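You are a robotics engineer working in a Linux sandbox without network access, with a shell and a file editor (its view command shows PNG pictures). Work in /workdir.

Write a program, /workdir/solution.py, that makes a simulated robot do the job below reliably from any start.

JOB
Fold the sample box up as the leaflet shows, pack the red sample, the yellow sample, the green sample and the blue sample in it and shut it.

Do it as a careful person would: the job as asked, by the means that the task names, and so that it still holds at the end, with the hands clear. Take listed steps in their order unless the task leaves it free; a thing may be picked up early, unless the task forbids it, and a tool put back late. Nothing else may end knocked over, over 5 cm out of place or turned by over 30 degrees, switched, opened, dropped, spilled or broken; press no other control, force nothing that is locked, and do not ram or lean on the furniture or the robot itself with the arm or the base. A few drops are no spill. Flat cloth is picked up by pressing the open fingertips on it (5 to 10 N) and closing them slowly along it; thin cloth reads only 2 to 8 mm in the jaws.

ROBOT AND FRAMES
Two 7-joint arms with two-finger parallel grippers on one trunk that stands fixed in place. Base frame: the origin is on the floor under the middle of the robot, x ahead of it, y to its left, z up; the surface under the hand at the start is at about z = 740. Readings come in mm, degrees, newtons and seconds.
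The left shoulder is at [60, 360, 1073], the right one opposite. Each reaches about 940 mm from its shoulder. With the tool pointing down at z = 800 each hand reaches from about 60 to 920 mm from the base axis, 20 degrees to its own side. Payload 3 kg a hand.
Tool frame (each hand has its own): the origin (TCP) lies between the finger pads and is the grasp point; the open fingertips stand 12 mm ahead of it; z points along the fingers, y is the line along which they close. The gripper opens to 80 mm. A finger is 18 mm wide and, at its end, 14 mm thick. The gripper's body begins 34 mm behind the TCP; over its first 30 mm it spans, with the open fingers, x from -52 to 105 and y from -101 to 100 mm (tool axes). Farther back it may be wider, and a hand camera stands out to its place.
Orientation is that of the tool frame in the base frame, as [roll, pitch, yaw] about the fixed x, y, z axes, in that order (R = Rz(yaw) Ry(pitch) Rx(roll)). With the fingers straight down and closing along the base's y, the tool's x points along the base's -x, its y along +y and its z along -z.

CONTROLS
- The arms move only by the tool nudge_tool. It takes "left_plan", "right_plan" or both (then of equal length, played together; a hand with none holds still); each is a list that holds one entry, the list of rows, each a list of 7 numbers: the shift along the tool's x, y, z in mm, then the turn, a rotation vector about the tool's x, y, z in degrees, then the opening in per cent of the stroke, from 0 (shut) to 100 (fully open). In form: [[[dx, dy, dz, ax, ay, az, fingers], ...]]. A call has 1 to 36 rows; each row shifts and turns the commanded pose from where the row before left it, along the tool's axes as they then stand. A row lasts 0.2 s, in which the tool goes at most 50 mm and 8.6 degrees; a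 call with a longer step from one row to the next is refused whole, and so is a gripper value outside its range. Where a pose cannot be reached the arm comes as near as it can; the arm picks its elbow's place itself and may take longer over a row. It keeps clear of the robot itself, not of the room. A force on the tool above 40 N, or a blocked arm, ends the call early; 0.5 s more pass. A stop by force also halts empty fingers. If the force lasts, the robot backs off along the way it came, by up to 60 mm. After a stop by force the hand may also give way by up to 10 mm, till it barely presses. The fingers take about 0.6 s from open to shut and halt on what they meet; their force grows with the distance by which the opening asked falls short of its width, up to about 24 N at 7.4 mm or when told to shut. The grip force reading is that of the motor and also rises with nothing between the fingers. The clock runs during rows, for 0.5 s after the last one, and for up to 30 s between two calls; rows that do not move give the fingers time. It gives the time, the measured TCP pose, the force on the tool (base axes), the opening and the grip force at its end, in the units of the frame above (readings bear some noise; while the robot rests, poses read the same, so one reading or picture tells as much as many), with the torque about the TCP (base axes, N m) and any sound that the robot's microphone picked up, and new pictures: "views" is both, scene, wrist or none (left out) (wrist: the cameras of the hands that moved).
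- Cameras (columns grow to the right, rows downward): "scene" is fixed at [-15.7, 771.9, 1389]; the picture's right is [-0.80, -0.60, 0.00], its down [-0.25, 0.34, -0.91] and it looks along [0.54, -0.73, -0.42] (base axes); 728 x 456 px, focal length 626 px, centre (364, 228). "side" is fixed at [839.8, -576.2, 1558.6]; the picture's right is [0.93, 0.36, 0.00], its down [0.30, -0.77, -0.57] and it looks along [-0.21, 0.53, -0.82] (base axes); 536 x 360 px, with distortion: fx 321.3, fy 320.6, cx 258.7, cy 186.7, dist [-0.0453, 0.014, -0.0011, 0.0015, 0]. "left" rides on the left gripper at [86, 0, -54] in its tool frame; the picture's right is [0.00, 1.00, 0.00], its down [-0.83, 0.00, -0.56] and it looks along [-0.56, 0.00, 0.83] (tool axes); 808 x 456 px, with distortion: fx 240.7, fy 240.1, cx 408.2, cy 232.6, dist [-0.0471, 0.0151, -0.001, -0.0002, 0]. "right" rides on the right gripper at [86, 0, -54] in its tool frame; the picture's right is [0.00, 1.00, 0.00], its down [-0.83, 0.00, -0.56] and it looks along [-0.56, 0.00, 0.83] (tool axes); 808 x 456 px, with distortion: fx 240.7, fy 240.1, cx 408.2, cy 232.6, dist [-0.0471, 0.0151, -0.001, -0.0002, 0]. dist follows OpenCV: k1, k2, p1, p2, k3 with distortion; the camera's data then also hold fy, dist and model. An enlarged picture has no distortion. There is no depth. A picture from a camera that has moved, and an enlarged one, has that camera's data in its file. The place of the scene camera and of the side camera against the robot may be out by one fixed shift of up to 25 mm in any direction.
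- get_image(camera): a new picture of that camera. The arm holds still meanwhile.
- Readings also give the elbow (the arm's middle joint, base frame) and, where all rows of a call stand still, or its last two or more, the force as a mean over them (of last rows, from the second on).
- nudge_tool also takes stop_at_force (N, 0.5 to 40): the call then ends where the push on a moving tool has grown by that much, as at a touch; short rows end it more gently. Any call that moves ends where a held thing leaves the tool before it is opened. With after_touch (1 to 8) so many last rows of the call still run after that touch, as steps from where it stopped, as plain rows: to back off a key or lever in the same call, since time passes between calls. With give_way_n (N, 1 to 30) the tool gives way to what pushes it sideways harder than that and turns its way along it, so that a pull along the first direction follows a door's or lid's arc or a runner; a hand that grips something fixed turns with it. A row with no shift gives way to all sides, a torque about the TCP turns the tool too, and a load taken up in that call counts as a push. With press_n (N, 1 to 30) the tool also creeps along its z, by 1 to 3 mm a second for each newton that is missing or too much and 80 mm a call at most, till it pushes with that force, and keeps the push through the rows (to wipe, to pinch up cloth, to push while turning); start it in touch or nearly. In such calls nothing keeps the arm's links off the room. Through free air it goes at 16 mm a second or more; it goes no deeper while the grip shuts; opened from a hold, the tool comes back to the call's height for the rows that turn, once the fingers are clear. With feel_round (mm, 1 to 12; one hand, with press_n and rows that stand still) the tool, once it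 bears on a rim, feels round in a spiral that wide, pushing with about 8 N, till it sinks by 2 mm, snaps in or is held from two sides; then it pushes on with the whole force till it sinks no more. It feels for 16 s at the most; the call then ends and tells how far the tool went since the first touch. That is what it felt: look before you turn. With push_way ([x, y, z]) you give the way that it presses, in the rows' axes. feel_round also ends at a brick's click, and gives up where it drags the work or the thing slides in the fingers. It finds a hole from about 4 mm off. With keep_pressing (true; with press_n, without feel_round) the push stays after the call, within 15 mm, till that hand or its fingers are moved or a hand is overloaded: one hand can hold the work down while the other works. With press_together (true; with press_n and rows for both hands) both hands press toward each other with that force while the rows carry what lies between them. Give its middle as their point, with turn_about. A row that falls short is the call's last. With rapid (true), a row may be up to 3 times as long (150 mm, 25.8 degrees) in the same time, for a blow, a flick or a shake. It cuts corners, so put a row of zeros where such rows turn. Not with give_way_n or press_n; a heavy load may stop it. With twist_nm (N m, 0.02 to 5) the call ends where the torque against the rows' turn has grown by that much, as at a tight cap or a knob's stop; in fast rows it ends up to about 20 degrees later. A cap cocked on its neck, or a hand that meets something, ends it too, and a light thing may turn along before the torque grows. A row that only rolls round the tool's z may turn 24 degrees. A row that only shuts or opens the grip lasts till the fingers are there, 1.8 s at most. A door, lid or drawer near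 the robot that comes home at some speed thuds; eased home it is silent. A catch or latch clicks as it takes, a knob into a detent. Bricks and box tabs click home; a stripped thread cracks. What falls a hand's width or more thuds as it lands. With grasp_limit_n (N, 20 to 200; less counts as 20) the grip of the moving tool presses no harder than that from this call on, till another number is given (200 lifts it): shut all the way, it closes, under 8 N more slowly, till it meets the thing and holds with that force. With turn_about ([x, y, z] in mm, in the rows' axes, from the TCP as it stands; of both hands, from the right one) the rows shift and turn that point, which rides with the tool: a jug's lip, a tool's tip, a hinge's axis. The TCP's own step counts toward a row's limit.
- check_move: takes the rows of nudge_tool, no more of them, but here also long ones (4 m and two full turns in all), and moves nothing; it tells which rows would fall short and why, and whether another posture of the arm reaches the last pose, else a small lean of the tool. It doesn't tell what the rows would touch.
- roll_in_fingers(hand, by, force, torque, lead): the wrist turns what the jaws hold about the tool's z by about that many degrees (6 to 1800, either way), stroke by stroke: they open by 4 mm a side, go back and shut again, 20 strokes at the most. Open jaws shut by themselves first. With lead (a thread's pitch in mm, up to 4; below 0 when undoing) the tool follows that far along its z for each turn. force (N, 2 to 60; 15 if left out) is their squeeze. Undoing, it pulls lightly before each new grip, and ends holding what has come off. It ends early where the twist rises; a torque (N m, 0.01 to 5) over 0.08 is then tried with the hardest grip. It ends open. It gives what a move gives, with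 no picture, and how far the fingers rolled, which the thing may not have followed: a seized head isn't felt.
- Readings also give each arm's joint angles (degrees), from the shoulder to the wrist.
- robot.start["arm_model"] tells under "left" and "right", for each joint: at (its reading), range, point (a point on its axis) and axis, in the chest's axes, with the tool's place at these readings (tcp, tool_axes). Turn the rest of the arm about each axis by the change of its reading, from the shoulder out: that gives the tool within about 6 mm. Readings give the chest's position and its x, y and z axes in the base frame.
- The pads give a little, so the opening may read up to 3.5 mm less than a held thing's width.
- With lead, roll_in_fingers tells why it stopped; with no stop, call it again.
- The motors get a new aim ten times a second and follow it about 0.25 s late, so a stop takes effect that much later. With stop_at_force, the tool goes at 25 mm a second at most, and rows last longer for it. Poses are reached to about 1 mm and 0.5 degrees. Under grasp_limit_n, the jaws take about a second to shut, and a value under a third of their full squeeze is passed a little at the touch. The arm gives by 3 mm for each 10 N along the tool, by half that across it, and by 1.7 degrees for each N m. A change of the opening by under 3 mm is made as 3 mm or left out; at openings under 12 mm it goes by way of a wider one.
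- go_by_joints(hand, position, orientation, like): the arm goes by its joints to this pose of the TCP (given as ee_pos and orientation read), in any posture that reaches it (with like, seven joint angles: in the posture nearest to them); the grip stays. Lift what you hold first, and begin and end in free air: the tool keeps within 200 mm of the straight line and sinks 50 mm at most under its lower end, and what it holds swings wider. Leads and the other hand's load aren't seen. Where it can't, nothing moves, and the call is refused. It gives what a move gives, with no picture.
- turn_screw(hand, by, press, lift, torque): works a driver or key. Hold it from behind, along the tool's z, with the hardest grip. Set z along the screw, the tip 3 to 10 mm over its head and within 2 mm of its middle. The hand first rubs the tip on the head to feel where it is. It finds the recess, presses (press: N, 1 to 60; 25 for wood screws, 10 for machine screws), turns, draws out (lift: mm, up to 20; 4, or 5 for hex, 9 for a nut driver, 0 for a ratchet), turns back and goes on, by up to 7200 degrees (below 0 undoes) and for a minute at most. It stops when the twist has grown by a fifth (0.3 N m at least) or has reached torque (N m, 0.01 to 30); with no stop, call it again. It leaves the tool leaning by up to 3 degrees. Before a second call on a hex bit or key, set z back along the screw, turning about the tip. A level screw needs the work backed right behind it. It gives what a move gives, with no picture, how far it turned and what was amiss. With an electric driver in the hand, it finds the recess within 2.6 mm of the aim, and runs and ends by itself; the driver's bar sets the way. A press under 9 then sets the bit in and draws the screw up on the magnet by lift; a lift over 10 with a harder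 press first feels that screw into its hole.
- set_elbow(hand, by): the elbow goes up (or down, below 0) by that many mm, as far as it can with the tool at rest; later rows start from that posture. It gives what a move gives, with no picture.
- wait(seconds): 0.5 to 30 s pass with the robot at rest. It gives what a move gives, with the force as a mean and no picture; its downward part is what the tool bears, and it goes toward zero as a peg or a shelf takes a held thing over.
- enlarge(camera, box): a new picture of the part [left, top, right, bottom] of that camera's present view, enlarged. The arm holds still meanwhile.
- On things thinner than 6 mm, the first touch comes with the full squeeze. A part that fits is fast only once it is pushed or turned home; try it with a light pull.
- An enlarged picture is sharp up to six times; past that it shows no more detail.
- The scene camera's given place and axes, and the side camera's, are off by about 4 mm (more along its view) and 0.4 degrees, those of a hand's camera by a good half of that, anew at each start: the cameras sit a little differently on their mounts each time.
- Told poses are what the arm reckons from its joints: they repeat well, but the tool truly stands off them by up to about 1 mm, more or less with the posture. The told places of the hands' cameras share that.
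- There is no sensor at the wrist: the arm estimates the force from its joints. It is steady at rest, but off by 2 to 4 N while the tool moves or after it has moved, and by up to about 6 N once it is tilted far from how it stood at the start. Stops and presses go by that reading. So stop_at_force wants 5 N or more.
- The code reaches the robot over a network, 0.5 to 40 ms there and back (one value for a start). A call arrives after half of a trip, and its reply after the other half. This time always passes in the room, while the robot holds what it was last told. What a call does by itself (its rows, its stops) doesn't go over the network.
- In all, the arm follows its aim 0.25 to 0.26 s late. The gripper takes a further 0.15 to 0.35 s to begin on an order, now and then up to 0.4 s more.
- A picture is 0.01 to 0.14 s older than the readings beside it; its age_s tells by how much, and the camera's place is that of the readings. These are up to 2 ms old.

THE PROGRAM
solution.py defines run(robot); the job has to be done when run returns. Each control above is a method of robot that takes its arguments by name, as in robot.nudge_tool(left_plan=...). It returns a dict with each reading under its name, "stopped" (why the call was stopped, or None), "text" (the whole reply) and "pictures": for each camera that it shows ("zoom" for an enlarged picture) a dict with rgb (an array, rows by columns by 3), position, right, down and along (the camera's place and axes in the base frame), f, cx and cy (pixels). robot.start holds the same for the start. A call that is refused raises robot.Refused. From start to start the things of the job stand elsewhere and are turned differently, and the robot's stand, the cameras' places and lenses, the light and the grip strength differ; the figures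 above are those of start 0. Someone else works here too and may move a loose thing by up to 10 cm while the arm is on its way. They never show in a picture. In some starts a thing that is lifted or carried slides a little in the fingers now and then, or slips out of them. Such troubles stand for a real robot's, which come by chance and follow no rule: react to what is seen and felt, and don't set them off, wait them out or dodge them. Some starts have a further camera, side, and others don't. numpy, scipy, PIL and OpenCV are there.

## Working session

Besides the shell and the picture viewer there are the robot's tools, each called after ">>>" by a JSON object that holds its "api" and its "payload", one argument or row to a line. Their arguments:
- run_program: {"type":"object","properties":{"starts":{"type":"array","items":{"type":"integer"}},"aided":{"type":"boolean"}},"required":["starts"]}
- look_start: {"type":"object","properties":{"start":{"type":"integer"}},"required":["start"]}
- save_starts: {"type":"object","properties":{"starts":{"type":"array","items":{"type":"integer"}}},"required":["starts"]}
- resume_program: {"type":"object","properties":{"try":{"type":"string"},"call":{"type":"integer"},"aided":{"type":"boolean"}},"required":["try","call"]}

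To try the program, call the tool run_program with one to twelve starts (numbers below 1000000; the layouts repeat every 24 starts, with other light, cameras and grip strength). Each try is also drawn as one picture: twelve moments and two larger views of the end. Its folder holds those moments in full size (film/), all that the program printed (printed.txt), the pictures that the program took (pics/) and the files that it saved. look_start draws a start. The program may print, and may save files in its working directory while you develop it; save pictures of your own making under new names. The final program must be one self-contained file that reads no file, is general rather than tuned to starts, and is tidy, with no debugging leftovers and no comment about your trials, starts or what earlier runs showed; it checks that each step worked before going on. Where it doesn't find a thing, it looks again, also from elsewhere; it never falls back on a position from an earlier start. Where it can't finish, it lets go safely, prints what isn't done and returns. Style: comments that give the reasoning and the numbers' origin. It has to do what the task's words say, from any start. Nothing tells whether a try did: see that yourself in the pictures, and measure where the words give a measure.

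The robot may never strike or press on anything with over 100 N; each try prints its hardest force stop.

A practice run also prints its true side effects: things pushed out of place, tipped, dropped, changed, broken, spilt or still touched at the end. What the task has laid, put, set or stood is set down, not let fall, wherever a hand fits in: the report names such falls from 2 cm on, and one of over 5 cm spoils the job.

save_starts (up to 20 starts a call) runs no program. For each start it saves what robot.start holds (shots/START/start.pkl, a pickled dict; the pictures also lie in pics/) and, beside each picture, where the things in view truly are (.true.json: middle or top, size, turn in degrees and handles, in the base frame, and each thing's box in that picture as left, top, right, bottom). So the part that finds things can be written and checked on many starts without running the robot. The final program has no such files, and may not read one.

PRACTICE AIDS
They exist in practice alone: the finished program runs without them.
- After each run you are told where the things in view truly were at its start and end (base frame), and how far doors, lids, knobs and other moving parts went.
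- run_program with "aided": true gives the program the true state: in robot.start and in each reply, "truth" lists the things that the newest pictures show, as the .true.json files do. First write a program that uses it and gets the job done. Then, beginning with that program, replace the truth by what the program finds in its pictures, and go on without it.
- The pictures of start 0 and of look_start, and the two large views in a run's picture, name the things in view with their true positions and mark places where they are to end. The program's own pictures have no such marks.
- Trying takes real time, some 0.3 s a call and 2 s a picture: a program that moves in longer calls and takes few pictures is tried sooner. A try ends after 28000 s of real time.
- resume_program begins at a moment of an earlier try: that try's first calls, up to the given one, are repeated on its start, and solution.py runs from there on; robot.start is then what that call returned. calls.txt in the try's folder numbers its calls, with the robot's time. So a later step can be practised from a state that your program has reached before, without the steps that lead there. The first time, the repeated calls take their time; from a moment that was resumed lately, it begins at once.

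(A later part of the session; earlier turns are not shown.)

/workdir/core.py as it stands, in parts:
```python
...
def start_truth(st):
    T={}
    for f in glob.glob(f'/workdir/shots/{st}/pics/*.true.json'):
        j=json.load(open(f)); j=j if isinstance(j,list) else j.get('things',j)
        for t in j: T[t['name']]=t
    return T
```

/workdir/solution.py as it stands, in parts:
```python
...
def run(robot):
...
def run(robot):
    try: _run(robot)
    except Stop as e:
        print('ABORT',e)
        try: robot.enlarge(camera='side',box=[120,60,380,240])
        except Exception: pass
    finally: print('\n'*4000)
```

```bash
cd /workdir; cat lib1.py; cat steps.py
```

```text
import numpy as np, cv2, json
from scipy.spatial.transform import Rotation as Rot
np.set_printoptions(precision=1,suppress=True,linewidth=200)
def A(*x): return np.array(x,float)
def unit(v): v=np.asarray(v,float); return v/np.linalg.norm(v)
def rot(axis,deg): return Rot.from_rotvec(unit(axis)*np.radians(deg)).as_matrix()
def cs(d): return np.cos(np.radians(d)),np.sin(np.radians(d))
def frame(z,x=None,y=None):
    z=unit(z)
    if x is not None:
        x=unit(np.asarray(x,float)-z*np.dot(x,z)); y=np.cross(z,x)
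    else:
        y=unit(np.asarray(y,float)-z*np.dot(y,z)); x=np.cross(y,z)
    return np.stack([x,y,z],1)
X,Y,Z=np.eye(3)
DOWN=np.diag([-1.,1,-1])
def pose(r,h):
    return np.array(r[h+'_ee_pos'],float), Rot.from_euler('xyz',r[h+'_orientation'],degrees=True).as_matrix()
def ori(yaw,lean=0,toward=X):
    R=rot(Z,yaw)@DOWN
    return rot(np.cross(Z,toward),lean)@R if lean else R
YAW_MID={'left':-88,'right':68}
def split(h,R):
    b=-R[:,2]; ax=np.cross(Z,b); n=np.linalg.norm(ax)
    sw=ax/n*np.arctan2(n,b[2]) if n>1e-9 else np.zeros(3)
    T=Rot.from_rotvec(-sw).as_matrix()@R@DOWN
    y=np.degrees(np.arctan2(T[1,0],T[0,0]))
    return sw,(y-YAW_MID[h]+180)%360-180+YAW_MID[h]
def between(h,a,b,f):
    (s0,y0),(s1,y1)=split(h,a[1]),split(h,b[1])
    return a[0]+(b[0]-a[0])*f, Rot.from_rotvec(s0+(s1-s0)*f).as_matrix()@rot(Z,y0+(y1-y0)*f)@DOWN
def nrows(h,a,b,step,turn):
    (s0,y0),(s1,y1)=split(h,a[1]),split(h,b[1])
    return int(max(1,np.ceil(np.linalg.norm(b[0]-a[0])/step),np.ceil((np.degrees(np.linalg.norm(s1-s0))+abs(y1-y0))/turn)))
def row(a,b,g): return [float(x) for x in (*(a[1].T@(b[0]-a[0])),*Rot.from_matrix(a[1].T@b[1]).as_rotvec(degrees=True),g)]
# panel: parent, point on hinge (u,v), outward
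PAN={'NS':(None,(-91.5,0),(-1,0)),'FS':(None,(91.5,0),(1,0)),
 'NFE':('NS',(0,68.5),(0,1)),'FFE':('FS',(0,68.5),(0,1)),'NBE':('NS',(0,-68.5),(0,-1)),'FBE':('FS',(0,-68.5),(0,-1)),
 'FW':(None,(0,71.5),(0,1)),'WT':('FW',(0,117),(0,1)),'IW':('WT',(0,123),(0,1)),
 'BW':(None,(0,-71.5),(0,-1)),'LID':('BW',(0,-117.2),(0,-1)),'FL':('LID',(0,-249.7),(0,-1)),
 'NW':('LID',(-87.5,0),(-1,0)),'FWG':('LID',(87.5,0),(1,0))}
def panel(n,ang):
    if n is None: return np.eye(3),A(0,0,1.5)
    par,H,o=PAN[n]; Rp,tp=panel(par,ang); H=A(*H,0); R=rot(np.cross(A(*o,0),Z),ang.get(n,0))
    return Rp@R,tp+Rp@(H-R@H)
SH={'right side':'NS','left side':'FS','right front ear':'NFE','left front ear':'FFE','right back ear':'NBE','left back ear':'FBE','front wall':'FW','wall top':'WT','inner wall':'IW','back wall':'BW','lid':'LID','lid flap':'FL','right lid wing':'NW','left lid wing':'FWG'}
class Stop(Exception): pass
class Rig:
    dec=0; only=None
    def __init__(s,robot):
        s.robot=robot; s.r=robot.start; s.cmd={h:pose(s.r,h) for h in ('left','right')}
        s.g={h:float(np.clip(s.r[h+'_width'],0,80)) for h in ('left','right')}; s.T={}; s.n=0; s.note(s.r); s.box()
    def note(s,r):
        s.n+=1
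        if 'left_ee_pos' in r: s.r=r
        for t in r.get('truth') or []: s.T[t['name'].replace('sample box ','')]=dict(t,t=s.r['t'])
        if 'heard' in r.get('text','') or 'click' in r.get('text',''): print('  SOUND',[l for l in r['text'].split('\n') if 'heard' in l or 'click' in l])
        return r
    def go(s,step=40,turn=8,n=1,hold=0,**kw):
        """left/right = waypoint or list of (p,R[,opening mm]) in the box frame"""
        W={h:kw.pop(h) for h in ('left','right') if h in kw}
        W={h:(w if isinstance(w,list) else [w]) for h,w in W.items()}
        m=max(len(w) for w in W.values()); rows={h:[] for h in W}; cur={h:s.cmd[h] for h in W}
        for i in range(m):
            tg={}; g0=dict(s.g)
            for h,w in W.items():
                q=w[min(i,len(w)-1)]
                if len(q)>2: s.g[h]=float(q[2])
                tg[h]=(cur[h][0] if q[0] is None else s.P(*q[0]),cur[h][1] if q[1] is None else s.B@q[1])
            k=max([n]+[nrows(h,cur[h],tg[h],step,turn) for h in W])
            for h in W:
                ps=[between(h,cur[h],tg[h],j/k) for j in range(k+1)]
                rows[h]+=[row(a,b,s.g[h]/.8) for a,b in zip(ps,ps[1:])]; cur[h]=tg[h]
        for h in W: rows[h]+=[[0.]*6+[s.g[h]/.8]]*hold
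        N=len(rows[h]); views=kw.pop('views',None)
        for a in range(0,N,36):
            k2=dict(kw)
            if views and a+36>=N: k2['views']=views
            r=s.note(s.robot.nudge_tool(**{h+'_plan':[rows[h][a:a+36]] for h in W},**k2))
            ex=[l for l in r['text'].split('\n') if not l.startswith(('t:','left_','right_','chest','stops so','left joints','right joints','heard','truth')) and l.strip()]
            if ex and not r['stopped']: print('  TXT',ex)
            if r['stopped']: break
        for h in W:
            p,R=pose(r,h)
            if r['stopped'] or 'press_n' in kw or 'give_way_n' in kw: s.cmd[h]=(p,R)
            else:
                s.cmd[h]=cur[h]
                e=np.linalg.norm(p-cur[h][0]); ea=np.degrees(np.linalg.norm(Rot.from_matrix(R.T@cur[h][1]).as_rotvec()))
                if e>20 or ea>4: raise Stop(f'off {h} {e:.0f} {ea:.0f}')
        if r['stopped'] and 'left the tool' in r['stopped']: print('  (left the tool)')
        elif r['stopped'] and 'stop_at_force' not in kw: s.show('STOP',*W); raise Stop(r['stopped'])
        return r
    def F(s,h): return s.B.T@A(*s.r[h+'_ft_force'])
    def p(s,h): return s.B.T@(pose(s.r,h)[0]-s.C)
    def c(s,h): return s.B.T@(s.cmd[h][0]-s.C), s.B.T@s.cmd[h][1]
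    def up(s,h,z=110,w=None,**k):
        p,R=s.c(h); s.go(**{h:((p[0],p[1],max(z,p[2])),R)+(() if w is None else (w,))},**k)
    def hop(s,h,p,R,w,z=110,slow=15,**k):
        q,Q=s.c(h); z=max(z,p[2])
        s.go(**{h:[((q[0],q[1],max(z,q[2])),Q),((p[0],p[1],z),R,w),((p[0],p[1],min(z,p[2]+slow)),R,w)]},**k)
        s.sync(h); s.go(**{h:(p,R,w)},step=5)
    def sync(s,*hs):
        for h in hs: s.cmd[h]=pose(s.r,h)
    def way(s,h,d): return [float(x) for x in s.c(h)[1].T@unit(d)]
    def press(s,h,N,**k):
        s.go(**{h:(None,None)},hold=4,press_n=N,keep_pressing=True,push_way=s.way(h,-Z),**k)
    def rel(s,h,d,R=None,w=None,**k):
        return s.go(**{h:(s.c(h)[0]+A(*d),R)+(() if w is None else (w,))},**k)
    def wait(s,t): s.note(s.robot.wait(seconds=t))
    def angs(s): return {v:s.T[k]['now'] for k,v in SH.items() if k in s.T}
    def ang(s):
        b=s.T['sample box']
        return ' '.join(f"{v}{s.T[k]['now']:.{s.dec}f}" for k,v in SH.items() if (not s.only or v in s.only) and k in s.T and s.T[k]['t']==s.r['t'] and abs(s.T[k]['now'])>0.5)+f" |{b['centre'][0]:.0f},{b['centre'][1]:.0f},{b['centre'][2]-741:.0f} y{b['yaw']:.0f} t{b['tilt']}"
    def show(s,tag,*hs):
        f=lambda v:','.join(f'{x:.0f}' for x in v)
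        print(f'#{s.n-1}',tag,*[f"{h[0]}({f(s.p(h))}) F({f(s.F(h))}) w{s.r[h+'_width']:.0f}" for h in hs],s.ang() if s.T else '')
    def box(s):
        b=s.T['sample box']; s.B=rot(Z,b['yaw']-180); s.C=A(b['centre'][0],b['centre'][1],740)
    def P(s,u,v,z): return s.C+s.B@A(u,v,z)
    def pic(s,c): return s.note(s.robot.get_image(camera=c))
    def zoom(s,c,box): return s.note(s.robot.enlarge(camera=c,box=box))
    def snap(s,c='side',half=230,at=(0,0,20)):
        k=s.robot.start['pictures'].get(c) if s.robot.start.get('pictures') else None
        K={'side':([839.8,-576.2,1558.6],[.93,.36,0],[.3,-.77,-.57],[-.21,.53,-.82],321,259,187),'scene':([-15.7,771.9,1389],[-.8,-.6,0],[-.25,.34,-.91],[.54,-.73,-.42],626,364,228)}[c]
        d=s.P(*at)-K[0]; z=d@K[3]; x=K[5]+K[4]*(d@K[1])/z; y=K[6]+K[4]*(d@K[2])/z; w=half*K[4]/z
        s.zoom(c,[int(x-w),int(y-.65*w),int(x+w),int(y+.65*w)])
    def park(s,h):
        sg=1 if h=='left' else -1
        s.up(h,150); s.go(**{h:(s.B.T@(A(450,sg*400,980)-s.C),s.B.T@DOWN)}); s.sync(h)
def slide(g,dx,dy=0):
    g.hop('right',(0,0,17),ori(0),80)
    g.press('right',12)
    p,R=g.c('right')
    g.go(right=(p+g.B.T@A(dx,dy,0),R),step=8,press_n=12,keep_pressing=True); g.show('slide','right')
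    g.up('right',60); g.box()
def side(g,s,v=-45):
    RR=ori(90,8,-Y)
    g.hop('right',(s*160,v,30),RR,0,z=90)
    g.hop('left',(-s*20,45,18.5),ori(-90,20,Y),80)
    g.press('left',22); g.show('hold','left'); g.box()
    f=lambda du,z:((s*(91.5+du+13.2),v,z+13.4),RR)
    g.go(right=f(49,0),step=5); g.show('edge','right')
    k=dict(press_n=12,push_way=g.way('right',-s*X),keep_pressing=True)
    g.go(right=(None,None),hold=6,**k); g.show('push','right','left')
    p=g.c('right')[0]
    g.go(right=[(p+44.6*A(s*(cs(a)[0]-1),0,cs(a)[1]),None) for a in range(3,64,3)],hold=10,**k); g.show('arc','right','left')
    g.go(right=[f(35,55),f(58,40),f(58,15)],step=10); g.show('off','right'); g.sync('right')
    g.go(right=[f(56,4),f(38,4),f(30,14),f(20,24),f(10,30),f(0,34)],step=5); g.show('90','right')
    g.go(right=[f(-10,34),f(-18,32),f(-25,27)],step=5); g.show('over','right')
    g.wait(8); g.show('held','right')
    g.go(right=[f(-10,36),f(10,42),f(20,70)],step=8); g.show('off','right')
    g.up('left',90)


def ear(g,su,sv,h,R,top=145,hold=8,trace=0):
    H=A(su*91.5,sv*68.5,36); t=su*sv
    def f(a,gap=0):
        e=rot(Z,t*a)@A(0,sv,0); n=rot(Z,t*a)@A(su,0,0)
        c=max((R@A(x,y,12) for x in (-8.75,8.75) for y in (-13.2,13.2)),key=lambda q:-q@n)
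        return (H+e*37+n*(1.5+gap-c@n)+Z*np.interp(a,[0,70,110,150],[-7,10,10,4]),R)
    g.box(); g.hop(h,*f(0,22),0,z=90,slow=20); g.show('at',h)
    if trace:
        for a in (0,15,30,45,60,75,90,105,120,135,top):
            g.go(**{h:f(a)},step=5); g.show(f'a{a}',h)
    else: g.go(**{h:[f(a) for a in np.linspace(0,top,16)]},step=10); g.show('turned',h)
    g.wait(hold); g.show('held',h)
    g.go(**{h:[f(a) for a in np.linspace(top,70,6)]},step=15); g.up(h,90); g.show('off',h)
def ears(g):
    g.hop('left',(-55,148,18),ori(-30,15,A(-.87,.5,0)),0); g.press('left',15); g.show('hold','left')
    ear(g,1,-1,'right',ori(90),trace=1); ear(g,-1,-1,'right',ori(90))
    ear(g,1,1,'right',ori(150,10,A(.87,-.5,0)))
    g.up('left',100)
    g.hop('right',(20,-150,17),ori(90),80); g.press('right',15); g.show('hold','right')
    g.sync('left'); ear(g,-1,1,'left',ori(-90))
def front_up(g):
    g.up('right',100); g.hop('left',(0,200,90),ori(0),0); g.hop('right',(0,-22,18),ori(90),80); g.press('right',20); g.show('hold','right'); g.box()
    R=ori(0); f=lambda dv,z:((0,71.5+dv+13.2,z+12.6),R)
    g.hop('left',*f(101,0),0,z=60)
    k=dict(press_n=8,push_way=g.way('left',-Y),keep_pressing=True)
    g.go(left=(None,None),hold=6,**k); g.show('push','left')
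    p=g.c('left')[0]
    g.go(left=[(p+94.7*A(0,cs(a)[0]-1,cs(a)[1]),None) for a in range(2,51,2)],hold=10,**k); g.show('arc','left')
    g.go(left=[f(85,95),f(112,70),f(112,40)],step=10); g.show('off','left'); g.sync('left')
    g.go(left=[f(110,10),f(80,14),f(60,30)],step=8); g.show('a','left')
    g.go(left=[f(42,40)],step=5); g.show('b','left')
    f=lambda dv,z:((0,71.5+dv+53.2,z+12.6),R,80)
    g.go(left=[f(42,42)],step=12); g.show('c','left')
    g.go(left=[f(20,50)],step=5); g.show('d','left')
    g.go(left=[f(2,52)],step=5); g.show('e','left')
    g.wait(6)
    g.go(left=[f(30,60),f(70,90)],step=10); g.show('off','left')
def roll(g,u=0):
    g.hop('right',(0,-140,18),ori(90),80); g.press('right',20); g.show('hold','right'); g.box()
    R=ori(0); w=28; f=lambda v,z:((u,v+13.2+w/2,z+12),R,w)
    g.hop('left',*f(145,64),z=100)
    for q in ((110,66),(90,80),(74,86),(62,82),(50,74),(40,63),(35,50),(34,40),(34,30),(34,20),(34,13)):
        g.go(left=f(*q),step=5); g.show(str(q),'left')
    g.pic('left')
    for w in (20,14,0):
        g.go(left=((u,73+2-max(w,13)/2,25),R,w),hold=3); g.show(f'w{w}','left')
    print(g.r['left_gripper_force'])
    g.go(left=(None,None,24)); g.show('open','left'); g.up('left',100); g.show('off','left'); g.pic('left')
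def holdat(g,h,u,v,R,w,N=20,z=110):
    low=max(-(R@A(x,y,12))[2] for x in (-7.5,7.5) for y in (-13.2-w/2,13.2+w/2))
    g.hop(h,(u,v,3.3+low+1),R,w,z=z); f0=g.F(h)[2]
    g.rel(h,(0,0,-1-N/2.8),step=3,hold=1); g.show('hold',h)
def iwpt(fw,ph,d,off=1.5):
    wt=min(.75*ph,90); a=np.radians([fw,fw+wt,fw+ph])
    v=71.5+45.5*np.cos(a[0])+6*np.cos(a[1])+d*np.cos(a[2])+off*np.sin(a[2])
    z=1.5+45.5*np.sin(a[0])+6*np.sin(a[1])+d*np.sin(a[2])-off*np.cos(a[2])
    return v,z
def sidept(th,d=33): c,s=cs(th); return d*c+1.5*s,1.5+d*s-1.5*c
def over(g,s,top=160,v=-45):
    V=dict(views='wrist'); RR=ori(90,8,-Y); f=lambda du,z:((s*(91.5+du+13.2),v,z+13.4),RR)
    g.hop('right',*f(35,30),0,z=90)
    holdat(g,'left',-s*22,45,ori(-90,8,Y),80); g.box()
    g.go(right=[f(*sidept(a)) for a in range(80,131,10)],step=6,**V); g.show('130','right')
    g.go(right=[f(*sidept(a)) for a in np.linspace(135,top,5)],step=4,**V); g.show('over','right')
    g.wait(8); g.show('held','right')
    g.go(right=[f(*sidept(a)) for a in range(150,79,-10)]+[f(25,36),f(25,80)],step=10,**V); g.show('off','right')
    g.up('left',90)
def ear(g,su,sv,h,a0=-40,top=140,hold=8,trace=0):
    H=A(su*91.5,sv*68.5,19); t=su*sv; R=ori(-30*t); V=dict(views='wrist')
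    n60=rot(Z,t*60)@A(su,0,0); sy=np.sign(n60@R[:,1])
    def f(a,gap=0):
        e=rot(Z,t*a)@A(0,sv,0); n=rot(Z,t*a)@A(su,0,0)
        c=max((R@A(x,sy*y,0) for x in (-8.75,8.75) for y in (40,53)),key=lambda q:-q@n)
        return (H+e*38+n*(1.5+gap)-c,R)
    g.box(); g.hop(h,*f(a0,4),80,z=90,slow=20,**V); g.show('at',h)
    if trace:
        for a in (-15,0,15,30,60,90,120,top):
            g.go(**{h:f(a)},step=5,**V); g.show(f'a{a}',h)
    else: g.go(**{h:[f(a) for a in np.linspace(a0,top,18)]},step=10,**V); g.show('turned',h)
    g.wait(hold)
    g.go(**{h:[f(a) for a in np.linspace(top,60,6)]},step=15); g.up(h,90,**V); g.show('off',h)
def onp(name,ang,p,R):
    Rp,tp=panel(name,ang); return (Rp@A(*p)+tp,Rp@R)
def wingpose(s,be,a,r=24,v=-196,ga=90,cam=1,lid=0):
    c,sn=cs(ga); b=A(s*sn,-c,0); x=cam*A(-s*c,-sn,0)
    return onp('FWG' if s>0 else 'NW',{'BW':be,'LID':lid,'NW':a,'FWG':a},(s*(87.5+r),v,0),frame(-b,x=x))
FOLD={'NW':(A(-87.5,-216,0),-X,-Y),'FWG':(A(87.5,-216,0),X,-Y),'FL':(A(0,-249.7,0),-Y,-X)}
def grip(n,be,a,p,ga,w,r=24,lid=0,dn=0):
    """outer finger's tip corner on the outer face of panel n (at angle a), pads at pitch p, cone ga"""
    H,o,e=FOLD[n]; c,s=cs(a); K=H+r*(c*o+s*Z)-1.5*(c*Z-s*o)+dn*Z
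    c,s=cs(p); d=c*o+s*Z; m=c*Z-s*o; cg,sg=cs(ga)
    b=cg*e+sg*d; x=sg*e-cg*d
    return onp('LID',{'BW':be,'LID':lid},K+12*b-(8.75 if n!='FL' else 0)*x+m*max(w,3)/2,frame(-b,x=x))+(w,)
def lin(f,a,b,n): return [f(*(np.array(a,float)+(np.array(b,float)-a)*k/n)) for k in range(1,n+1)]
def wide(q,w): return (q[0],q[1],w)
def raise_bw(g):
    V=dict(views='wrist'); f=lambda be,a:grip('NW',be,a,a,50,0,r=14)
    p,R,_=f(0,30); b=-R[:,2]
    g.go(right=(p+45*b+100*Z,R,60)); g.show('above','right'); print(g.r['right_joint angles'])
    g.go(right=(p+45*b,R,60),step=20); g.sync('right')
    g.go(right=(p,R,60),step=10,**V); g.show('in','right'); print(g.r['right_joint angles'])
    g.go(right=(None,None,0),hold=4,**V); g.show('shut','right')
    g.go(right=lin(f,(0,30),(30,20),6),step=12,**V); g.show('30','right')
    g.go(right=lin(f,(30,20),(90,10),10),step=12,**V); g.show('90','right'); print(g.r['right_joint angles'])
    g.wait(8); g.snap()
    g.go(right=lin(f,(90,10),(55,10),6),step=12,**V); g.show('55','right')
    g.go(right=(None,None,70),hold=4,**V); g.show('open','right')
    g.rel('right',-60*g.c('right')[1][:,2],step=15,**V); g.show('out','right')
def grip(n,be,a,p,ga,w,r=24,lid=0,dn=0,cam=1,de=0):
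    H,o,e=FOLD[n]; c,s=cs(a); K=H+r*(c*o+s*Z)-1.5*(c*Z-s*o)+dn*Z+de*e
    c,s=cs(p); d=c*o+s*Z; m=c*Z-s*o; cg,sg=cs(ga)
    b=cg*e+sg*d; x=sg*e-cg*d
    return onp('LID',{'BW':be,'LID':lid},K+12*b-(8.75 if n!='FL' else 0)*x+m*max(w,3)/2,frame(-b,x=cam*x))+(w,)
def J(g,h='right'): print('   J',g.r[h+'_joint angles'])
def raise_bw(g):
    V=dict(views='wrist'); f=lambda be,a:grip('NW',be,a,a,40,0,r=14,cam=-1,de=-20)
    p,R,_=f(0,40); b=-R[:,2]
    g.go(right=(p+A(0,-30,110),ori(-30),60)); g.show('above','right'); J(g)
    g.go(right=(p+50*b+20*Z,R,60),step=20); g.sync('right'); J(g)
    g.go(right=(p,R,60),step=10,**V); g.show('in','right'); J(g)
    g.go(right=(None,None,0),hold=4,**V); g.show('shut','right')
    g.go(right=lin(f,(0,40),(30,20),6),step=12,**V); g.show('30','right'); J(g)
    g.go(right=lin(f,(30,20),(90,10),10),step=12,**V); g.show('90','right'); J(g)
    g.wait(8); g.snap()
    g.go(right=lin(f,(90,10),(55,10),6),step=12,**V); g.show('55','right')
    g.go(right=(None,None,70),hold=4,**V); g.show('open','right')
    g.rel('right',(-45,0,20),step=15,**V); g.show('out','right')
def holdat(g,h,u,v,R,w,N=20,z=110,top=3.3):
    c=min((R@A(x,0,12) for x in (-7.5,7.5)),key=lambda q:q[2]) if abs(R[2,0])>.02 else R@A(0,0,12)
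    g.hop(h,A(u,v,top+1)-c,R,w,z=z)
    g.rel(h,(0,0,-1-N/2.8),step=3,hold=1); g.show('hold',h)
def wingfold(g,n,be,p0=0,ga=30,top=165,hold=8):
    V=dict(views='wrist'); H='right'; s=1 if n=='FWG' else -1
    f=lambda be,a,ga:grip(n,be,a,a,ga,0)
    p,R,_=f(be,p0,ga); b=-R[:,2]
    g.up(H,260); g.go(right=(A(p[0]+s*45,p[1]-30,260),ori(split(H,R)[1]),70))
    g.go(right=(p+A(s*35,0,0)+25*b,R,70),step=20); g.sync(H); J(g)
    g.go(right=(p,R,70),step=10,**V); g.show('in',H)
    g.go(right=(None,None,0),hold=4,**V); g.show('shut',H); J(g)
    g.go(right=lin(f,(be,p0,ga),(55,45,ga),6),step=12,**V); g.show('45',H)
    g.go(right=lin(f,(55,45,ga),(55,92,ga),6),step=12,**V); g.show('92',H); J(g)
    k=lambda be,a,ga,w,r:grip(n,be,a,90,ga,w,r)
    g.go(right=k(55,95,ga,25,24),hold=3,**V); g.show('opened',H)
    g.go(right=lin(k,(55,95,ga,25,24),(25,100,55,25,24),5),step=12,**V); g.show('25',H)
    g.go(right=lin(k,(25,100,55,25,24),(0,105,80,25,24),5),step=12,**V); g.show('down',H); J(g)
    g.go(right=lin(k,(0,105,80,25,24),(0,135,80,25,25),4),step=5,**V); g.show('135',H)
    g.go(right=lin(k,(0,135,80,25,25),(0,top,80,25,26),4),step=5,**V); g.show('top',H)
    g.wait(hold)
    g.go(right=lin(k,(0,top,80,25,26),(0,80,80,25,26),6),step=8,**V); g.show('back',H)
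    g.go(right=(None,None,60),hold=2); g.up(H,130,**V); g.show('off',H)
def tilt_bw(g,ul=-20,ur=20):
    V=dict(views='wrist'); P=A(0,73,0)
    t=lambda a,w=0:(P+rot(X,-a)@(A(ul,68.5,40)-P),rot(X,-a)@ori(0),w)
    g.hop('left',*t(0,40),z=100); g.go(left=t(0),hold=4,**V); g.show('pinched','left')
    g.go(left=lin(t,(0,),(15,),5),step=5,turn=3,**V); g.show('tilted','left')
    R=ori(0,40,-Y); c=rot(X,40)@Y
    def f(v,z,w=60): return (A(ur,v,z)-12*R[:,2]+c*w/2,R,w)
    arc=lambda be,r=195:f(-71.5-r*cs(be)[0],r*cs(be)[1])
    g.go(right=f(-300,170)); g.go(right=f(-290,75),step=20); g.sync('right'); J(g)
    g.go(right=f(-256,66),step=10,**V); g.show('under','right')
    g.go(right=lin(arc,(21,),(32,),3),step=10,**V); g.show('hooked','right')
    g.go(left=lin(t,(15,),(0,),5),step=5,turn=3,**V); g.show('flat','left')
    g.rel('left',(0,0,-3),step=3)
    g.go(right=lin(arc,(32,),(60,),5),step=15,**V); g.show('60','right')
    g.go(right=lin(arc,(60,),(90,),5),step=15,**V); g.show('90','right')
    g.go(right=lin(arc,(90,),(99,),2),step=10,**V); g.show('99','right'); J(g)
    g.wait(8); g.snap()
    g.go(right=lin(arc,(99,),(45,),8),step=15,**V); g.show('45','right')
    g.go(right=[arc(38),arc(38,245),arc(50,290)],step=15,**V); g.show('out','right')
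    g.go(left=(None,None,50),hold=3); g.up('left',100)
def fold(g,n,be,p=45,ga=30,top=165,hold=8,b2=None):
    V=dict(views='wrist'); H='right'; b2=b2 or be
    f=lambda be,a,ga:grip(n,be,a,a,ga,0)
    q=lambda dn:wide(grip(n,be,p,p,ga,0,dn=dn),80)
    P,R,_=q(60)
    g.up(H,230); g.go(right=(A(P[0],P[1],max(230,P[2])),R,80))
    g.go(right=q(60),step=20); g.sync(H); J(g)
    g.go(right=q(0),step=10,**V); g.show('in',H)
    g.go(right=(None,None,0),hold=4,**V); g.show('shut',H); J(g)
    g.go(right=lin(f,(be,p,ga),(b2,92,ga),6),step=12,**V); g.show('92',H); J(g)
    k=lambda be,a,ga,w,r:grip(n,be,a,90,ga,w,r); g9=90 if n=='FL' else 80
    g.go(right=k(b2,95,ga,25,24),hold=3,**V); g.show('opened',H)
    g.go(right=lin(k,(b2,95,ga,25,24),(0,105,g9,25,24),8),step=12,**V); g.show('down',H); J(g)
    g.go(right=lin(k,(0,105,g9,25,24),(0,135,g9,25,25),4),step=5,**V); g.show('135',H)
    g.go(right=lin(k,(0,135,g9,25,25),(0,top,g9,25,26),4),step=5,**V); g.show('top',H)
    g.wait(hold)
    g.go(right=lin(k,(0,top,g9,25,26),(0,90,g9,25,26),6),step=8,**V); g.show('back',H)
    g.go(right=wide(k(0,90,g9,25,26),60),hold=2); g.up(H,150,**V); g.show('off',H)
def bend(g,n,be=35,p=45,ga=30,top=98,b2=45,lay=False):
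    V=dict(views='wrist'); H='right'
    f=lambda be,a:grip(n,be,a,a,ga,0)
    q=lambda dn:wide(grip(n,be,p,p,ga,0,dn=dn),80)
    P,R,_=q(60)
    g.up(H,220); g.go(right=(A(P[0],P[1],max(220,P[2])),R,80))
    g.go(right=q(60),step=20); g.sync(H); J(g)
    g.go(right=q(0),step=10,**V); g.show('in',H)
    g.go(right=(None,None,0),hold=4,**V); g.show('shut',H); J(g)
    g.go(right=lin(f,(be,p),(b2,top),8),step=12,**V); g.show('top',H); J(g)
    if lay: g.wait(5)
    g.go(right=wide(f(b2,top),50),hold=3,**V); g.show('opened',H)
    g.rel(H,-60*g.c(H)[1][:,2],step=20,**V); g.show('off',H)
def flatten(g,n,y1=31,lead=5,top=165,hold=8,w=50):
    V=dict(views='wrist'); H='right'; Hh,o,e=FOLD[n]; Hh=Hh+(A(0,36,1.5) if n!='FL' else A(0,0,1.5))
    R=ori(90) if n!='FL' else ori(0)
    f=lambda x,y:(Hh+(x-w/2)*o+(y+12)*Z,R,w)
    arc=lambda a,r=26:f(r*cs(a)[0]+1.5*cs(a)[1]-lead*min(1,(180-a)/60),r*cs(a)[1]-1.5*cs(a)[0])
    g.hop(H,*f(42,y1),z=130,**V); g.show('at',H)
    g.go(right=[f(22,y1),arc(90)],step=5,**V); g.show('90',H)
    g.go(right=lin(arc,(90,),(120,),3),step=4,**V); g.show('120',H)
    g.go(right=lin(arc,(120,),(145,),3),step=4,**V); g.show('145',H)
    g.go(right=lin(arc,(145,),(top,),3),step=4,**V); g.show('top',H)
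    g.wait(hold)
    g.go(right=lin(arc,(top,),(90,),6)+[f(12,28)],step=8); g.up(H,120,**V); g.show('off',H)
def tilt2(g,ul=-20,ur=20,L=178):
    V=dict(views='wrist'); P=A(0,73,0)
    t=lambda a,w=0:(P+rot(X,-a)@(A(ul,68.5,40)-P),rot(X,-a)@ori(0),w)
    g.hop('left',*t(0,40),z=100); g.go(left=t(0),hold=4,**V); g.show('pinched','left')
    g.go(left=lin(t,(0,),(15,),5),step=5,turn=3,**V); g.show('tilted','left')
    R=ori(0,40,-Y); c=rot(X,40)@Y
    def f(v,z,w=80): return (A(ur,v,z)-12*R[:,2]+c*w/2,R,w)
    arc=lambda be,r=L-20:f(-71.5-r*cs(be)[0],r*cs(be)[1])
    g.go(right=f(-100-L+15,190)); g.go(right=f(-100-L+15,75),step=20); g.sync('right'); J(g)
    g.go(right=arc(24),step=10,**V); g.show('under','right')
    g.go(right=lin(arc,(24,),(45,),3),step=10,**V); g.show('hooked','right')
    g.go(left=lin(t,(15,),(-2,),5),step=5,turn=3,**V); g.show('flat','left')
    g.rel('left',(0,0,-3),step=3)
    g.go(right=lin(arc,(45,),(97,),9),step=15,**V); g.show('97','right'); J(g)
    g.wait(8); g.snap()
    g.go(right=lin(arc,(97,),(40,),8),step=15,**V); g.show('45','right')
    g.go(right=[arc(36),arc(36,L+30),arc(50,L+80)],step=15,**V); g.show('out','right')
    g.go(left=(None,None,50),hold=3); g.up('left',100)
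def lidpt(be,li,s,lean,u=0):
    """closed right tips on the lid's outer face, s from the lid hinge"""
    R=ori(90,lean,-Y); Rp,tp=panel('LID',{'BW':be,'LID':li}); K=Rp@A(u,-117.2-s,-1.5)+tp; n=Rp@Z
    c=max((R@A(x,0,12) for x in (-7.5,7.5)),key=lambda q:q@n)
    return (K-c,R,0)
def shut(g):
    V=dict(views='wrist'); H='right'
    holdat(g,'left',0,71,ori(-90,30,Y),80,N=20,z=100,top=48.5)
    p,R,_=lidpt(38,0,122,60); g.up(H,220); g.go(right=(p+A(0,-40,100),R,0)); g.go(right=(p+A(0,-35,5),R,0),step=20); g.sync(H); J(g)
    g.go(right=(p,R,0),step=10,**V); g.show('under',H)
    g.go(right=lin(lidpt,(38,0,122,60),(88,8,115,25),8),step=12,**V); g.show('up',H)
    g.go(right=lin(lidpt,(88,8,115,25),(90,30,115,15),4),step=10,**V); g.show('30',H)
    g.go(right=lin(lidpt,(90,30,115,15),(90,50,115,10),4),step=10,**V); g.show('50',H)
    g.go(left=(g.c('left')[0]+A(0,60,60),None),step=20,**V); g.show('left off','left')
    for a0,a in ((50,60),(60,70),(70,78),(78,84),(84,88),(88,90),(90,91.5),(91.5,93)):
        g.go(right=lin(lidpt,(90,a0,115,10),(90,a,115,10),2),step=5,hold=1,**V); g.show(f'{a}',H)
        if g.F(H)[2]>15: break
    g.up(H,150,**V); g.show('off',H); g.wait(20); g.pic(H); g.show('later',H); g.snap()
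def shut2(g):
    V=dict(views='wrist'); H='right'
    holdat(g,'left',0,71,ori(-90,30,Y),80,N=20,z=100,top=48.5)
    p,R,_=lidpt(38,0,122,60); g.up(H,220); g.go(right=(p+A(0,-40,100),R,0)); g.go(right=(p+A(0,-35,5),R,0),step=20); g.sync(H)
    g.go(right=(p,R,0),step=10,**V); g.show('under',H)
    g.go(right=lin(lidpt,(38,0,122,60),(88,8,115,25),8),step=12,**V); g.show('up',H)
    g.go(right=lin(lidpt,(88,8,115,25),(84,40,115,15),4),step=10,**V); g.show('40',H)
    g.go(right=lin(lidpt,(84,40,115,15),(80,58,115,10),4),step=10,**V); g.show('58',H)
    g.go(left=(g.c('left')[0]+A(0,60,60),None),step=20,**V); g.show('left off','left'); g.box()
    P=[(80,58),(78,72),(78,80),(78,86),(80,88),(84,89),(88,89),(90,90),(90,92)]
    for a,b in zip(P,P[1:]):
        g.go(right=lin(lidpt,a+(115,10),b+(115,10),2),step=5,hold=1,**V); g.show(f'{b}',H)
        if g.F(H)[2]>15: break
    g.wait(8)
    for i in range(3):
        g.rel(H,(0,0,5),step=3,hold=2,**V); g.show('rel',H)
    g.up(H,150,**V); g.show('off',H); g.wait(20); g.pic(H); g.show('later',H); g.snap()
def lidpt(be,li,s,lean,u=0):
    R=ori(90,lean,-Y); Rp,tp=panel('LID',{'BW':be,'LID':li}); K=Rp@A(u,-117.2-s,-1.5)+tp; n=Rp@Z
    return (K-R@A(0,0,12)-n*7.5*abs(n@R[:,0]),R,0)
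def shut3(g,fl):
    V=dict(views='wrist'); H='right'
    R=ori(-90,25,Y); c=R@A(-8.75,0,12)
    f=lambda v,z:(A(0,v,z)-c,R,80)
    holdat(g,'left',0,70,ori(-90,45,Y),80,N=20,z=100,top=48.5)
    p,Rr,_=lidpt(38,0,100,60); g.up(H,220); g.go(right=(p+A(0,-40,100),Rr,0)); g.go(right=(p+A(0,-35,5),Rr,0),step=20); g.sync(H)
    g.go(right=(p,Rr,0),step=10,**V); g.show('under',H)
    g.go(right=lin(lidpt,(38,0,100,60),(88,8,95,30),8),step=12,**V); g.show('up',H)
    g.go(right=lin(lidpt,(88,8,95,30),(90.5,58,95,30),6),step=12,**V); g.show('58',H,'left')
    g.rel('left',(0,0,11),step=4); g.rel('left',(0,40,0),step=10); g.go(left=f(95,62),step=5,**V); g.show('lifted','left')
    g.go(right=lin(lidpt,(90.5,58,95,30),(90.5,69,95,30),2),step=6,**V); g.show('69',H)
    def tip(a):
        Rp,tp=panel('FL',{'BW':90.5,'LID':69,'FL':a}); q=Rp@A(0,-286.9,-1.5)+tp
        return f(q[1]-1.2,q[2]-2.7)
    g.go(left=tip(fl),step=4,**V); g.show('touch','left')
    g.go(left=lin(tip,(fl,),(102,),5),step=3,hold=1,**V); g.show('tucked','left')
    for a in (75,81):
        g.go(right=lidpt(90,a,95,30),step=4,hold=1,**V); g.show(f'{a}',H,'left')
        if g.F(H)[2]>15: raise Stop('jam')
    g.go(left=(g.c('left')[0]+A(0,30,10),None),step=10,**V); g.show('left off','left')
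    g.go(left=(g.c('left')[0]+A(0,60,60),None),step=20)
    for a in (86,90,93,96):
        g.go(right=lidpt(90,a,95,30),step=4,hold=1,**V); g.show(f'{a}',H)
        if g.F(H)[2]>12: break
    g.wait(8)
    for a in (92,88,80):
        g.go(right=lidpt(90,a,95,30),step=4,hold=1,**V); g.show(f'rel {a}',H)
    g.rel(H,(0,-50,80),step=10,**V); g.show('off',H); g.wait(30); g.pic(H); g.show('later',H); g.snap()
```

View /workdir/start0/pics/000_side.png

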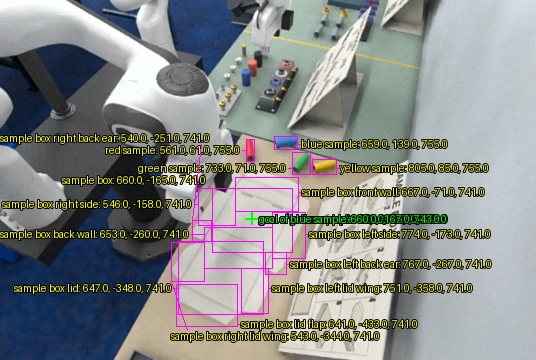

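View /workdir/start0/pics/000_right.png

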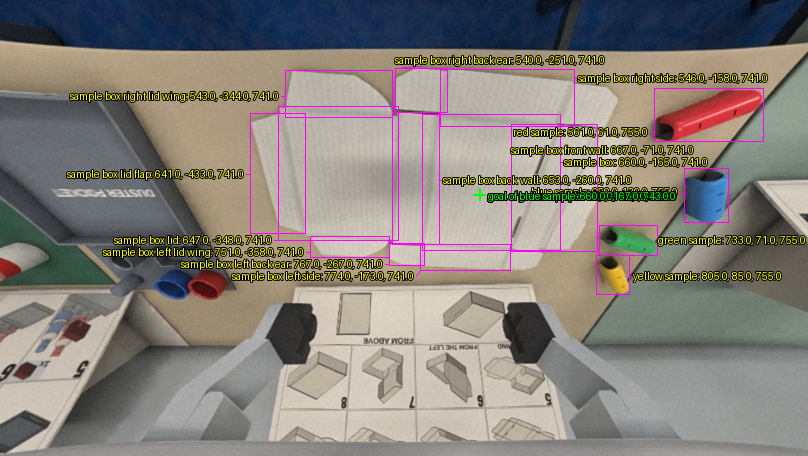

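```bash
cd /workdir; cat solution.py | tail -60; ls runs | tail -30; ls runs/062_start1 runs/062_start1/pics | head -60; python3 - <<'E'
import sys; sys.path.insert(0,'/workdir')
from core import *
for st in (0,1,5):
    T=start_truth(st)
    print(st,{k:(v.get('centre'),v.get('yaw')) for k,v in T.items() if not k.startswith('sample box ')})
E
```

```text
def shut3(g,fl):
    V=dict(views='wrist'); H='right'
    R=ori(-90,25,Y); c=R@A(-8.75,0,12)
    f=lambda v,z:(A(0,v,z)-c,R,80)
    holdat(g,'left',0,70,ori(-90,45,Y),80,N=20,z=100,top=48.5)
    p,Rr,_=lidpt(38,0,100,60); g.up(H,220); g.go(right=(p+A(0,-40,100),Rr,0)); g.go(right=(p+A(0,-35,5),Rr,0),step=20); g.sync(H)
    g.go(right=(p,Rr,0),step=10,**V); g.show('under',H)
    g.go(right=lin(lidpt,(38,0,100,60),(88,8,95,30),8),step=12,**V); g.show('up',H)
    g.go(right=lin(lidpt,(88,8,95,30),(90.5,58,95,30),6),step=12,**V); g.show('58',H,'left')
    g.rel('left',(0,0,11),step=4); g.rel('left',(0,40,0),step=10); g.go(left=f(95,62),step=5,**V); g.show('lifted','left')
    g.go(right=lin(lidpt,(90.5,58,95,30),(90.5,69,95,30),2),step=6,**V); g.show('69',H)
    def tip(a):
        Rp,tp=panel('FL',{'BW':90.5,'LID':69,'FL':a}); q=Rp@A(0,-286.9,-1.5)+tp
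        return f(q[1]-1.2,q[2]-2.7)
    g.go(left=tip(fl),step=4,**V); g.show('touch','left')
    g.go(left=lin(tip,(fl,),(102,),5),step=3,hold=1,**V); g.show('tucked','left')
    for a in (75,81):
        g.go(right=lidpt(90,a,95,30),step=4,hold=1,**V); g.show(f'{a}',H,'left')
        if g.F(H)[2]>15: raise Stop('jam')
    g.go(left=(g.c('left')[0]+A(0,30,10),None),step=10,**V); g.show('left off','left')
    g.go(left=(g.c('left')[0]+A(0,60,60),None),step=20)
    for a in (86,90,93,96):
        g.go(right=lidpt(90,a,95,30),step=4,hold=1,**V); g.show(f'{a}',H)
        if g.F(H)[2]>12: break
    g.wait(8)
    for a in (92,88,80):
        g.go(right=lidpt(90,a,95,30),step=4,hold=1,**V); g.show(f'rel {a}',H)
    g.rel(H,(0,-50,80),step=10,**V); g.show('off',H); g.wait(30); g.pic(H); g.show('later',H); g.snap()
import pickle
def run(robot):
    g=Rig(robot); D=[]; I=np.eye(3)
    def base(p,R,w=80): return (g.B.T@(A(*p)-g.C),g.B.T@R,w)
    def shot(h,box=None):
        r=g.note(robot.get_image(camera=h) if box is None else robot.enlarge(camera=h,box=box))
        D.append(dict(hand=h,pic=r['pictures'][h if box is None else 'zoom'],r={k:v for k,v in g.r.items() if k.startswith(('left','right'))},keys=list(r.keys())))
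    g.go(left=base((560,100,1050),DOWN),right=base((560,-300,1050),DOWN),hold=2); shot('left'); shot('right')
    g.go(left=base((540,g.C[1]+400,1050),DOWN),hold=2); shot('left')
    for yaw in (0,90,180,-80):
        R=ori(yaw); p=A(-20,-50,180)+R[:,0]*10
        g.go(right=(p,R,80),hold=2); shot('right'); shot('right',[150,0,660,288])
    R=rot(Y,34)@DOWN
    for u,v in ((-50,90),(50,90),(50,-180),(-50,-180)):
        g.go(right=(A(u-20,v,230)-R@A(86,0,-54),R,80),hold=2); shot('right',[258,148,558,318])
    g.go(right=base((500,-450,1020),ori(45)))
    for yaw in (-90,-180,0):
        R=ori(yaw); p=A(-70,150,180)
        g.go(left=(p,R,80),hold=2); shot('left')
    t=g.T['red sample']
    for dy,lean in ((0,0),(90,0)):
        yaw=(t['yaw']+dy+90)%180-180
        R=ori(yaw); g.go(left=base(A(*t['centre'][:2],850),R),hold=2); shot('left'); shot('left',[304,173,512,291])
    pickle.dump((D,g.T),open('data.pkl','wb'))
_run=run
def run(robot):
    try: _run(robot)
    except Stop as e:
        print('ABORT',e)
        try: robot.enlarge(camera='side',box=[120,60,380,240])
        except Exception: pass
    finally: print('\n'*4000)
037_start0
038_start0
039_start0
040_start0
041_start0
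042_start0
043_start0
044_start0
045_start0
046_start0
047_start0
048_start0
049_start0
050_start0
051_start0
052_start0
053_start0
054_start0
055_start0
056_start0
057_start0
058_start0
059_start0
060_start0
061_start10
061_start21
061_start23
061_start24
062_start1
062_start30
runs/062_start1:
calls.txt
data.pkl
film
film.png
pics
printed.txt
solution.py

runs/062_start1/pics:
000_left.json
000_left.png
000_right.json
000_right.png
000_scene.json
000_scene.png
000_side.json
000_side.png
002_left.json
002_left.png
003_right.json
003_right.png
005_left.json
005_left.png
008_right.json
008_right.png
009_zoom.json
009_zoom.png
011_right.json
011_right.png
012_zoom.json
012_zoom.png
015_right.json
015_right.png
016_zoom.json
016_zoom.png
019_right.json
019_right.png
020_zoom.json
020_zoom.png
022_zoom.json
022_zoom.png
025_zoom.json
025_zoom.png
027_zoom.json
027_zoom.png
029_zoom.json
029_zoom.png
033_left.json
033_left.png
036_left.json
036_left.png
039_left.json
039_left.png
041_left.json
041_left.png
042_zoom.json
042_zoom.png
045_left.json
045_left.png
0 {'sample box': ([660.0, -165.0, 741.0], 176.0), 'red sample': ([561.0, 61.0, 755.0], 115.0), 'yellow sample': ([805.0, 85.0, 755.0], 39.0), 'green sample': ([733.0, 71.0, 755.0], -105.0), 'blue sample': ([659.0, 139.0, 755.0], -146.0)}
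1 {'sample box': ([636.0, -224.0, 741.0], -170.0), 'red sample': ([534.0, 48.0, 755.0], -109.0), 'yellow sample': ([719.0, 43.0, 755.0], -178.0), 'green sample': ([640.0, 13.0, 755.0], 117.0), 'blue sample': ([730.0, 108.0, 755.0], -12.0), 'leaflet': ([737.0, 410.0, 873.0], -90.0)}
5 {'sample box': ([679.0, -192.0, 741.0], -170.0), 'red sample': ([829.0, -5.0, 755.0], -24.0), 'yellow sample': ([731.0, 60.0, 755.0], 165.0), 'green sample': ([731.0, 161.0, 755.0], -9.0), 'blue sample': ([842.0, 92.0, 755.0], -96.0), 'piston needle': ([447.0, 360.0, 772.0], 90.0), 'valve spring': ([399.0, 260.0, 760.0], 90.0)}
```

```bash
cd /workdir; p(){ echo "=== $1"; python3 - "$1" <<'E'
import sys,re
s=open(f'/workdir/runs/{sys.argv[1]}/solution.py').read()
i=s.rfind('\ndef run(robot):',0,s.rfind('_run=run'))
print(s[i:s.rfind('_run=run')])
E
}; p 061_start10; grep -v '^\s*$' runs/061_start10/printed.txt | cut -c1-170; p 034_start0;  p 035_start0; p 036_start0
```

```text
=== 061_start10

def run(robot):
    g=Rig(robot); V=dict(views='wrist'); g.dec=1
    slide(g,(605-g.C[0])*1.2,(-170-g.C[1])*1.2); g.pic('right'); g.box()
    side(g,1); g.pic('right'); g.show('')
    over(g,1)
    # the samples, close up
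    t=g.T['red sample']; p=g.B.T@(A(*t['centre'])-g.C)
    g.up('right',200); g.go(right=((0,-250,250),ori(45)))
    R=rot(Y,34)@DOWN
    g.go(left=(p-R@A(86,0,-54)+A(0,0,190),g.B.T@R)); g.pic('left'); g.zoom('left',[330,188,486,276])

#4 slide r(-56,49,15) F(2,-6,11) w80  |609,-175,0 y177 t0
#11 hold l(-19,45,17) F(-5,4,22) w80  |609,-176,0 y178 t0
#12 edge r(154,-44,13) F(-0,0,0) w0  |609,-176,0 y178 t0
#13 push r(147,-47,15) F(10,-0,0) w0 l(-19,46,17) F(-5,3,23) w80 FS2.6 |608,-177,0 y177 t0
#14 arc r(109,-46,57) F(6,-4,8) w0 l(-19,45,17) F(-4,3,22) w80 FS81.0 |608,-177,0 y177 t0
#15 off r(159,-43,23) F(1,-2,1) w0 FS38.7 |608,-177,0 y177 t0
#16 90 r(105,-45,48) F(3,-3,-3) w0 FS88.8 |608,-177,0 y177 t0
#17 over r(82,-45,42) F(6,-1,-1) w0 FS128.0 |608,-177,0 y177 t0
#18 held r(82,-45,42) F(5,-1,-1) w0 FS128.4 |608,-177,0 y177 t0
#19 off r(125,-45,85) F(-1,-2,-1) w0 FS75.4 |608,-177,0 y177 t0
#21  FS75.4 |608,-176,1 y177 t0
#26 hold l(-21,39,16) F(-1,2,11) w80 FS75.4 |608,-177,0 y177 t0
#27 130 r(85,-45,42) F(4,-2,-2) w0 FS126.5 |608,-177,0 y177 t0
#28 over r(77,-45,35) F(6,-2,11) w0 FS140.7 FFE-11.0 FBE-10.9 |608,-177,0 y177 t0
#29 held r(76,-45,33) F(4,-2,9) w0 FS144.7 FFE-24.2 FBE-24.2 |608,-177,0 y177 t0
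#30 off r(129,-45,94) F(-0,-2,-1) w0 FS85.8 FFE-10.2 FBE-10.2 |608,-177,0 y177 t0
=== 034_start0

def run(robot):
    g=Rig(robot); V=dict(views='wrist')
    ear(g,1,1,'left',a0=-20,top=150,hold=1); ear(g,-1,1,'left',a0=-25,top=150,hold=1)
    g.up('right',100); g.hop('left',(0,220,90),ori(0),0); holdat(g,'right',0,-5,ori(90),80,N=26); g.box()
    R=ori(0); f=lambda dv,z:((50,71.5+dv+13.2,z+12.0),R)
    g.hop('left',*f(104,0),0,z=60); g.show('down','left')
    k=dict(press_n=12,push_way=g.way('left',-Y),keep_pressing=True,views='wrist')
    g.go(left=(None,None),hold=6,**k); g.show('push','left')
    p=g.c('left')[0]
    g.go(left=[(p+A(0,-np.interp(a,[0,12,20,30,40,48],[0,4,9,17,31,46]),97*cs(a)[1]),None) for a in range(2,49,2)],hold=10,**k); g.show('arc','left','right')
    p=g.c('left')[0]
    g.go(left=[(p+A(0,15,5),None),(p+A(0,70,5),None)],step=10,views='wrist'); g.show('off','left'); g.sync('left')
    g.up('right',100); holdat(g,'right',0,-125,ori(90),80); g.box()
    R=ori(0); w=34; f=lambda v,z,w=w:((0,v+13.2+w/2,z+12),R,w)
    g.hop('left',*f(174,12),z=100)
    for fw,ph in ((11,22),(22,40),(32,50),(45,55),(60,58),(75,60),(84,64),(85,78),(86,93)):
        if fw+ph<90: v,z=iwpt(fw,ph,43.2); z-=8
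        else: v,z=iwpt(fw,ph,35)
        g.go(left=f(v,z),step=5,**V); g.show(f'{fw} {ph}','left')
    for ph in (105,120,135,150,165,178):
        v,z=iwpt(89,ph,np.interp(ph,[93,135,180],[23,27,30])); w=max(74-v,8)
        g.go(left=((0,v+w/2,z+12),R,w),step=5,hold=2,**V); g.show(f'{ph}','left')
    g.go(left=(None,None,0),hold=4,**V); g.show('shut','left')
    print(g.r['left_gripper_force'])
    g.go(left=(None,None,24)); g.show('open','left'); g.up('left',100,**V); g.show('off','left')

=== 035_start0

def run(robot):
    g=Rig(robot); V=dict(views='wrist')
    g.rel('right',(0,0,-4),step=3); g.show('hold','right')
    R=ori(0); f=lambda dv,z:((0,71.5+dv+13.2,z+12.0),R)
    g.hop('left',*f(101,0),0,z=90); g.show('down','left')
    k=dict(press_n=12,push_way=g.way('left',-Y),keep_pressing=True,views='wrist')
    g.go(left=(None,None),hold=6,**k); g.show('push','left')
    p=g.c('left')[0]
    g.go(left=[(p+47*A(0,cs(a)[0]-1,cs(a)[1]),None) for a in range(3,64,3)],hold=10,**k); g.show('arc','left','right')
    p=g.c('left')[0]
    g.go(left=[(p+A(0,5,15),None),(p+A(0,60,15),None)],step=10,views='wrist'); g.show('off','left'); g.sync('left'); g.box()
    R=ori(0); w=34; f=lambda v,z,w=w:((0,v+13.2+w/2,z+12),R,w)
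    g.hop('left',*f(174,6),z=60)
    for fw,ph in ((0,28),(11,35),(22,45),(32,52),(45,55),(60,58),(75,60),(84,64),(85,78),(86,93)):
        if fw+ph<90: v,z=iwpt(fw,ph,43.2); z-=12
        else: v,z=iwpt(fw,ph,33)
        g.go(left=f(v,z),step=5,**V); g.show(f'{fw} {ph}','left')
    for ph in (105,120,135,150,165,178):
        v,z=iwpt(89,ph,np.interp(ph,[93,135,180],[23,27,30])); w=max(74-v,8)
        g.go(left=((0,v+w/2,z+12),R,w),step=5,hold=2,**V); g.show(f'{ph}','left')
    g.go(left=(None,None,0),hold=4,**V); g.show('shut','left')
    print(g.r['left_gripper_force'])
    g.go(left=(None,None,24)); g.show('open','left'); g.up('left',100,**V); g.show('off','left')

=== 036_start0

def run(robot):
    g=Rig(robot); V=dict(views='wrist')
    g.up('right',100); holdat(g,'right',0,-45,ori(90),80,N=28); g.box()
    R=ori(0); w=80; f=lambda v,z:((0,v+13.2+w/2,z+12),R,w)
    def c(fw,ph):
        if fw+ph<90: v,z=iwpt(fw,ph,43.2); return v,z-min(12,z-2)
        return iwpt(fw,ph,33)
    g.hop('left',*f(174,4),z=60)
    for fw,ph in ((0,28),(11,32),(22,38),(32,45),(45,50),(60,55),(72,55)):
        g.go(left=f(*c(fw,ph)),step=5,**V); g.show(f'{fw} {ph}','left')
    g.wait(5)
    g.go(left=[f(*c(60,50)),f(150,80)],step=10,**V); g.show('off','left')
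    g.up('right',100); holdat(g,'right',0,-125,ori(90),80); g.box()
    w=34
    g.go(left=f(150,66))
    for fw,ph in ((45,40),(52,55),(62,65),(72,70),(80,72),(85,78),(86,93)):
        g.go(left=f(*c(fw,ph)),step=5,**V); g.show(f'{fw} {ph}','left')
    for ph in (105,120,135,150,165,178):
        v,z=iwpt(89,ph,np.interp(ph,[93,135,180],[23,27,30])); w=max(74-v,8)
        g.go(left=((0,v+w/2,z+12),R,w),step=5,hold=2,**V); g.show(f'{ph}','left')
    g.go(left=(None,None,0),hold=4,**V); g.show('shut','left')
    print(g.r['left_gripper_force'])
    g.go(left=(None,None,24)); g.show('open','left'); g.up('left',100,**V); g.show('off','left')
```

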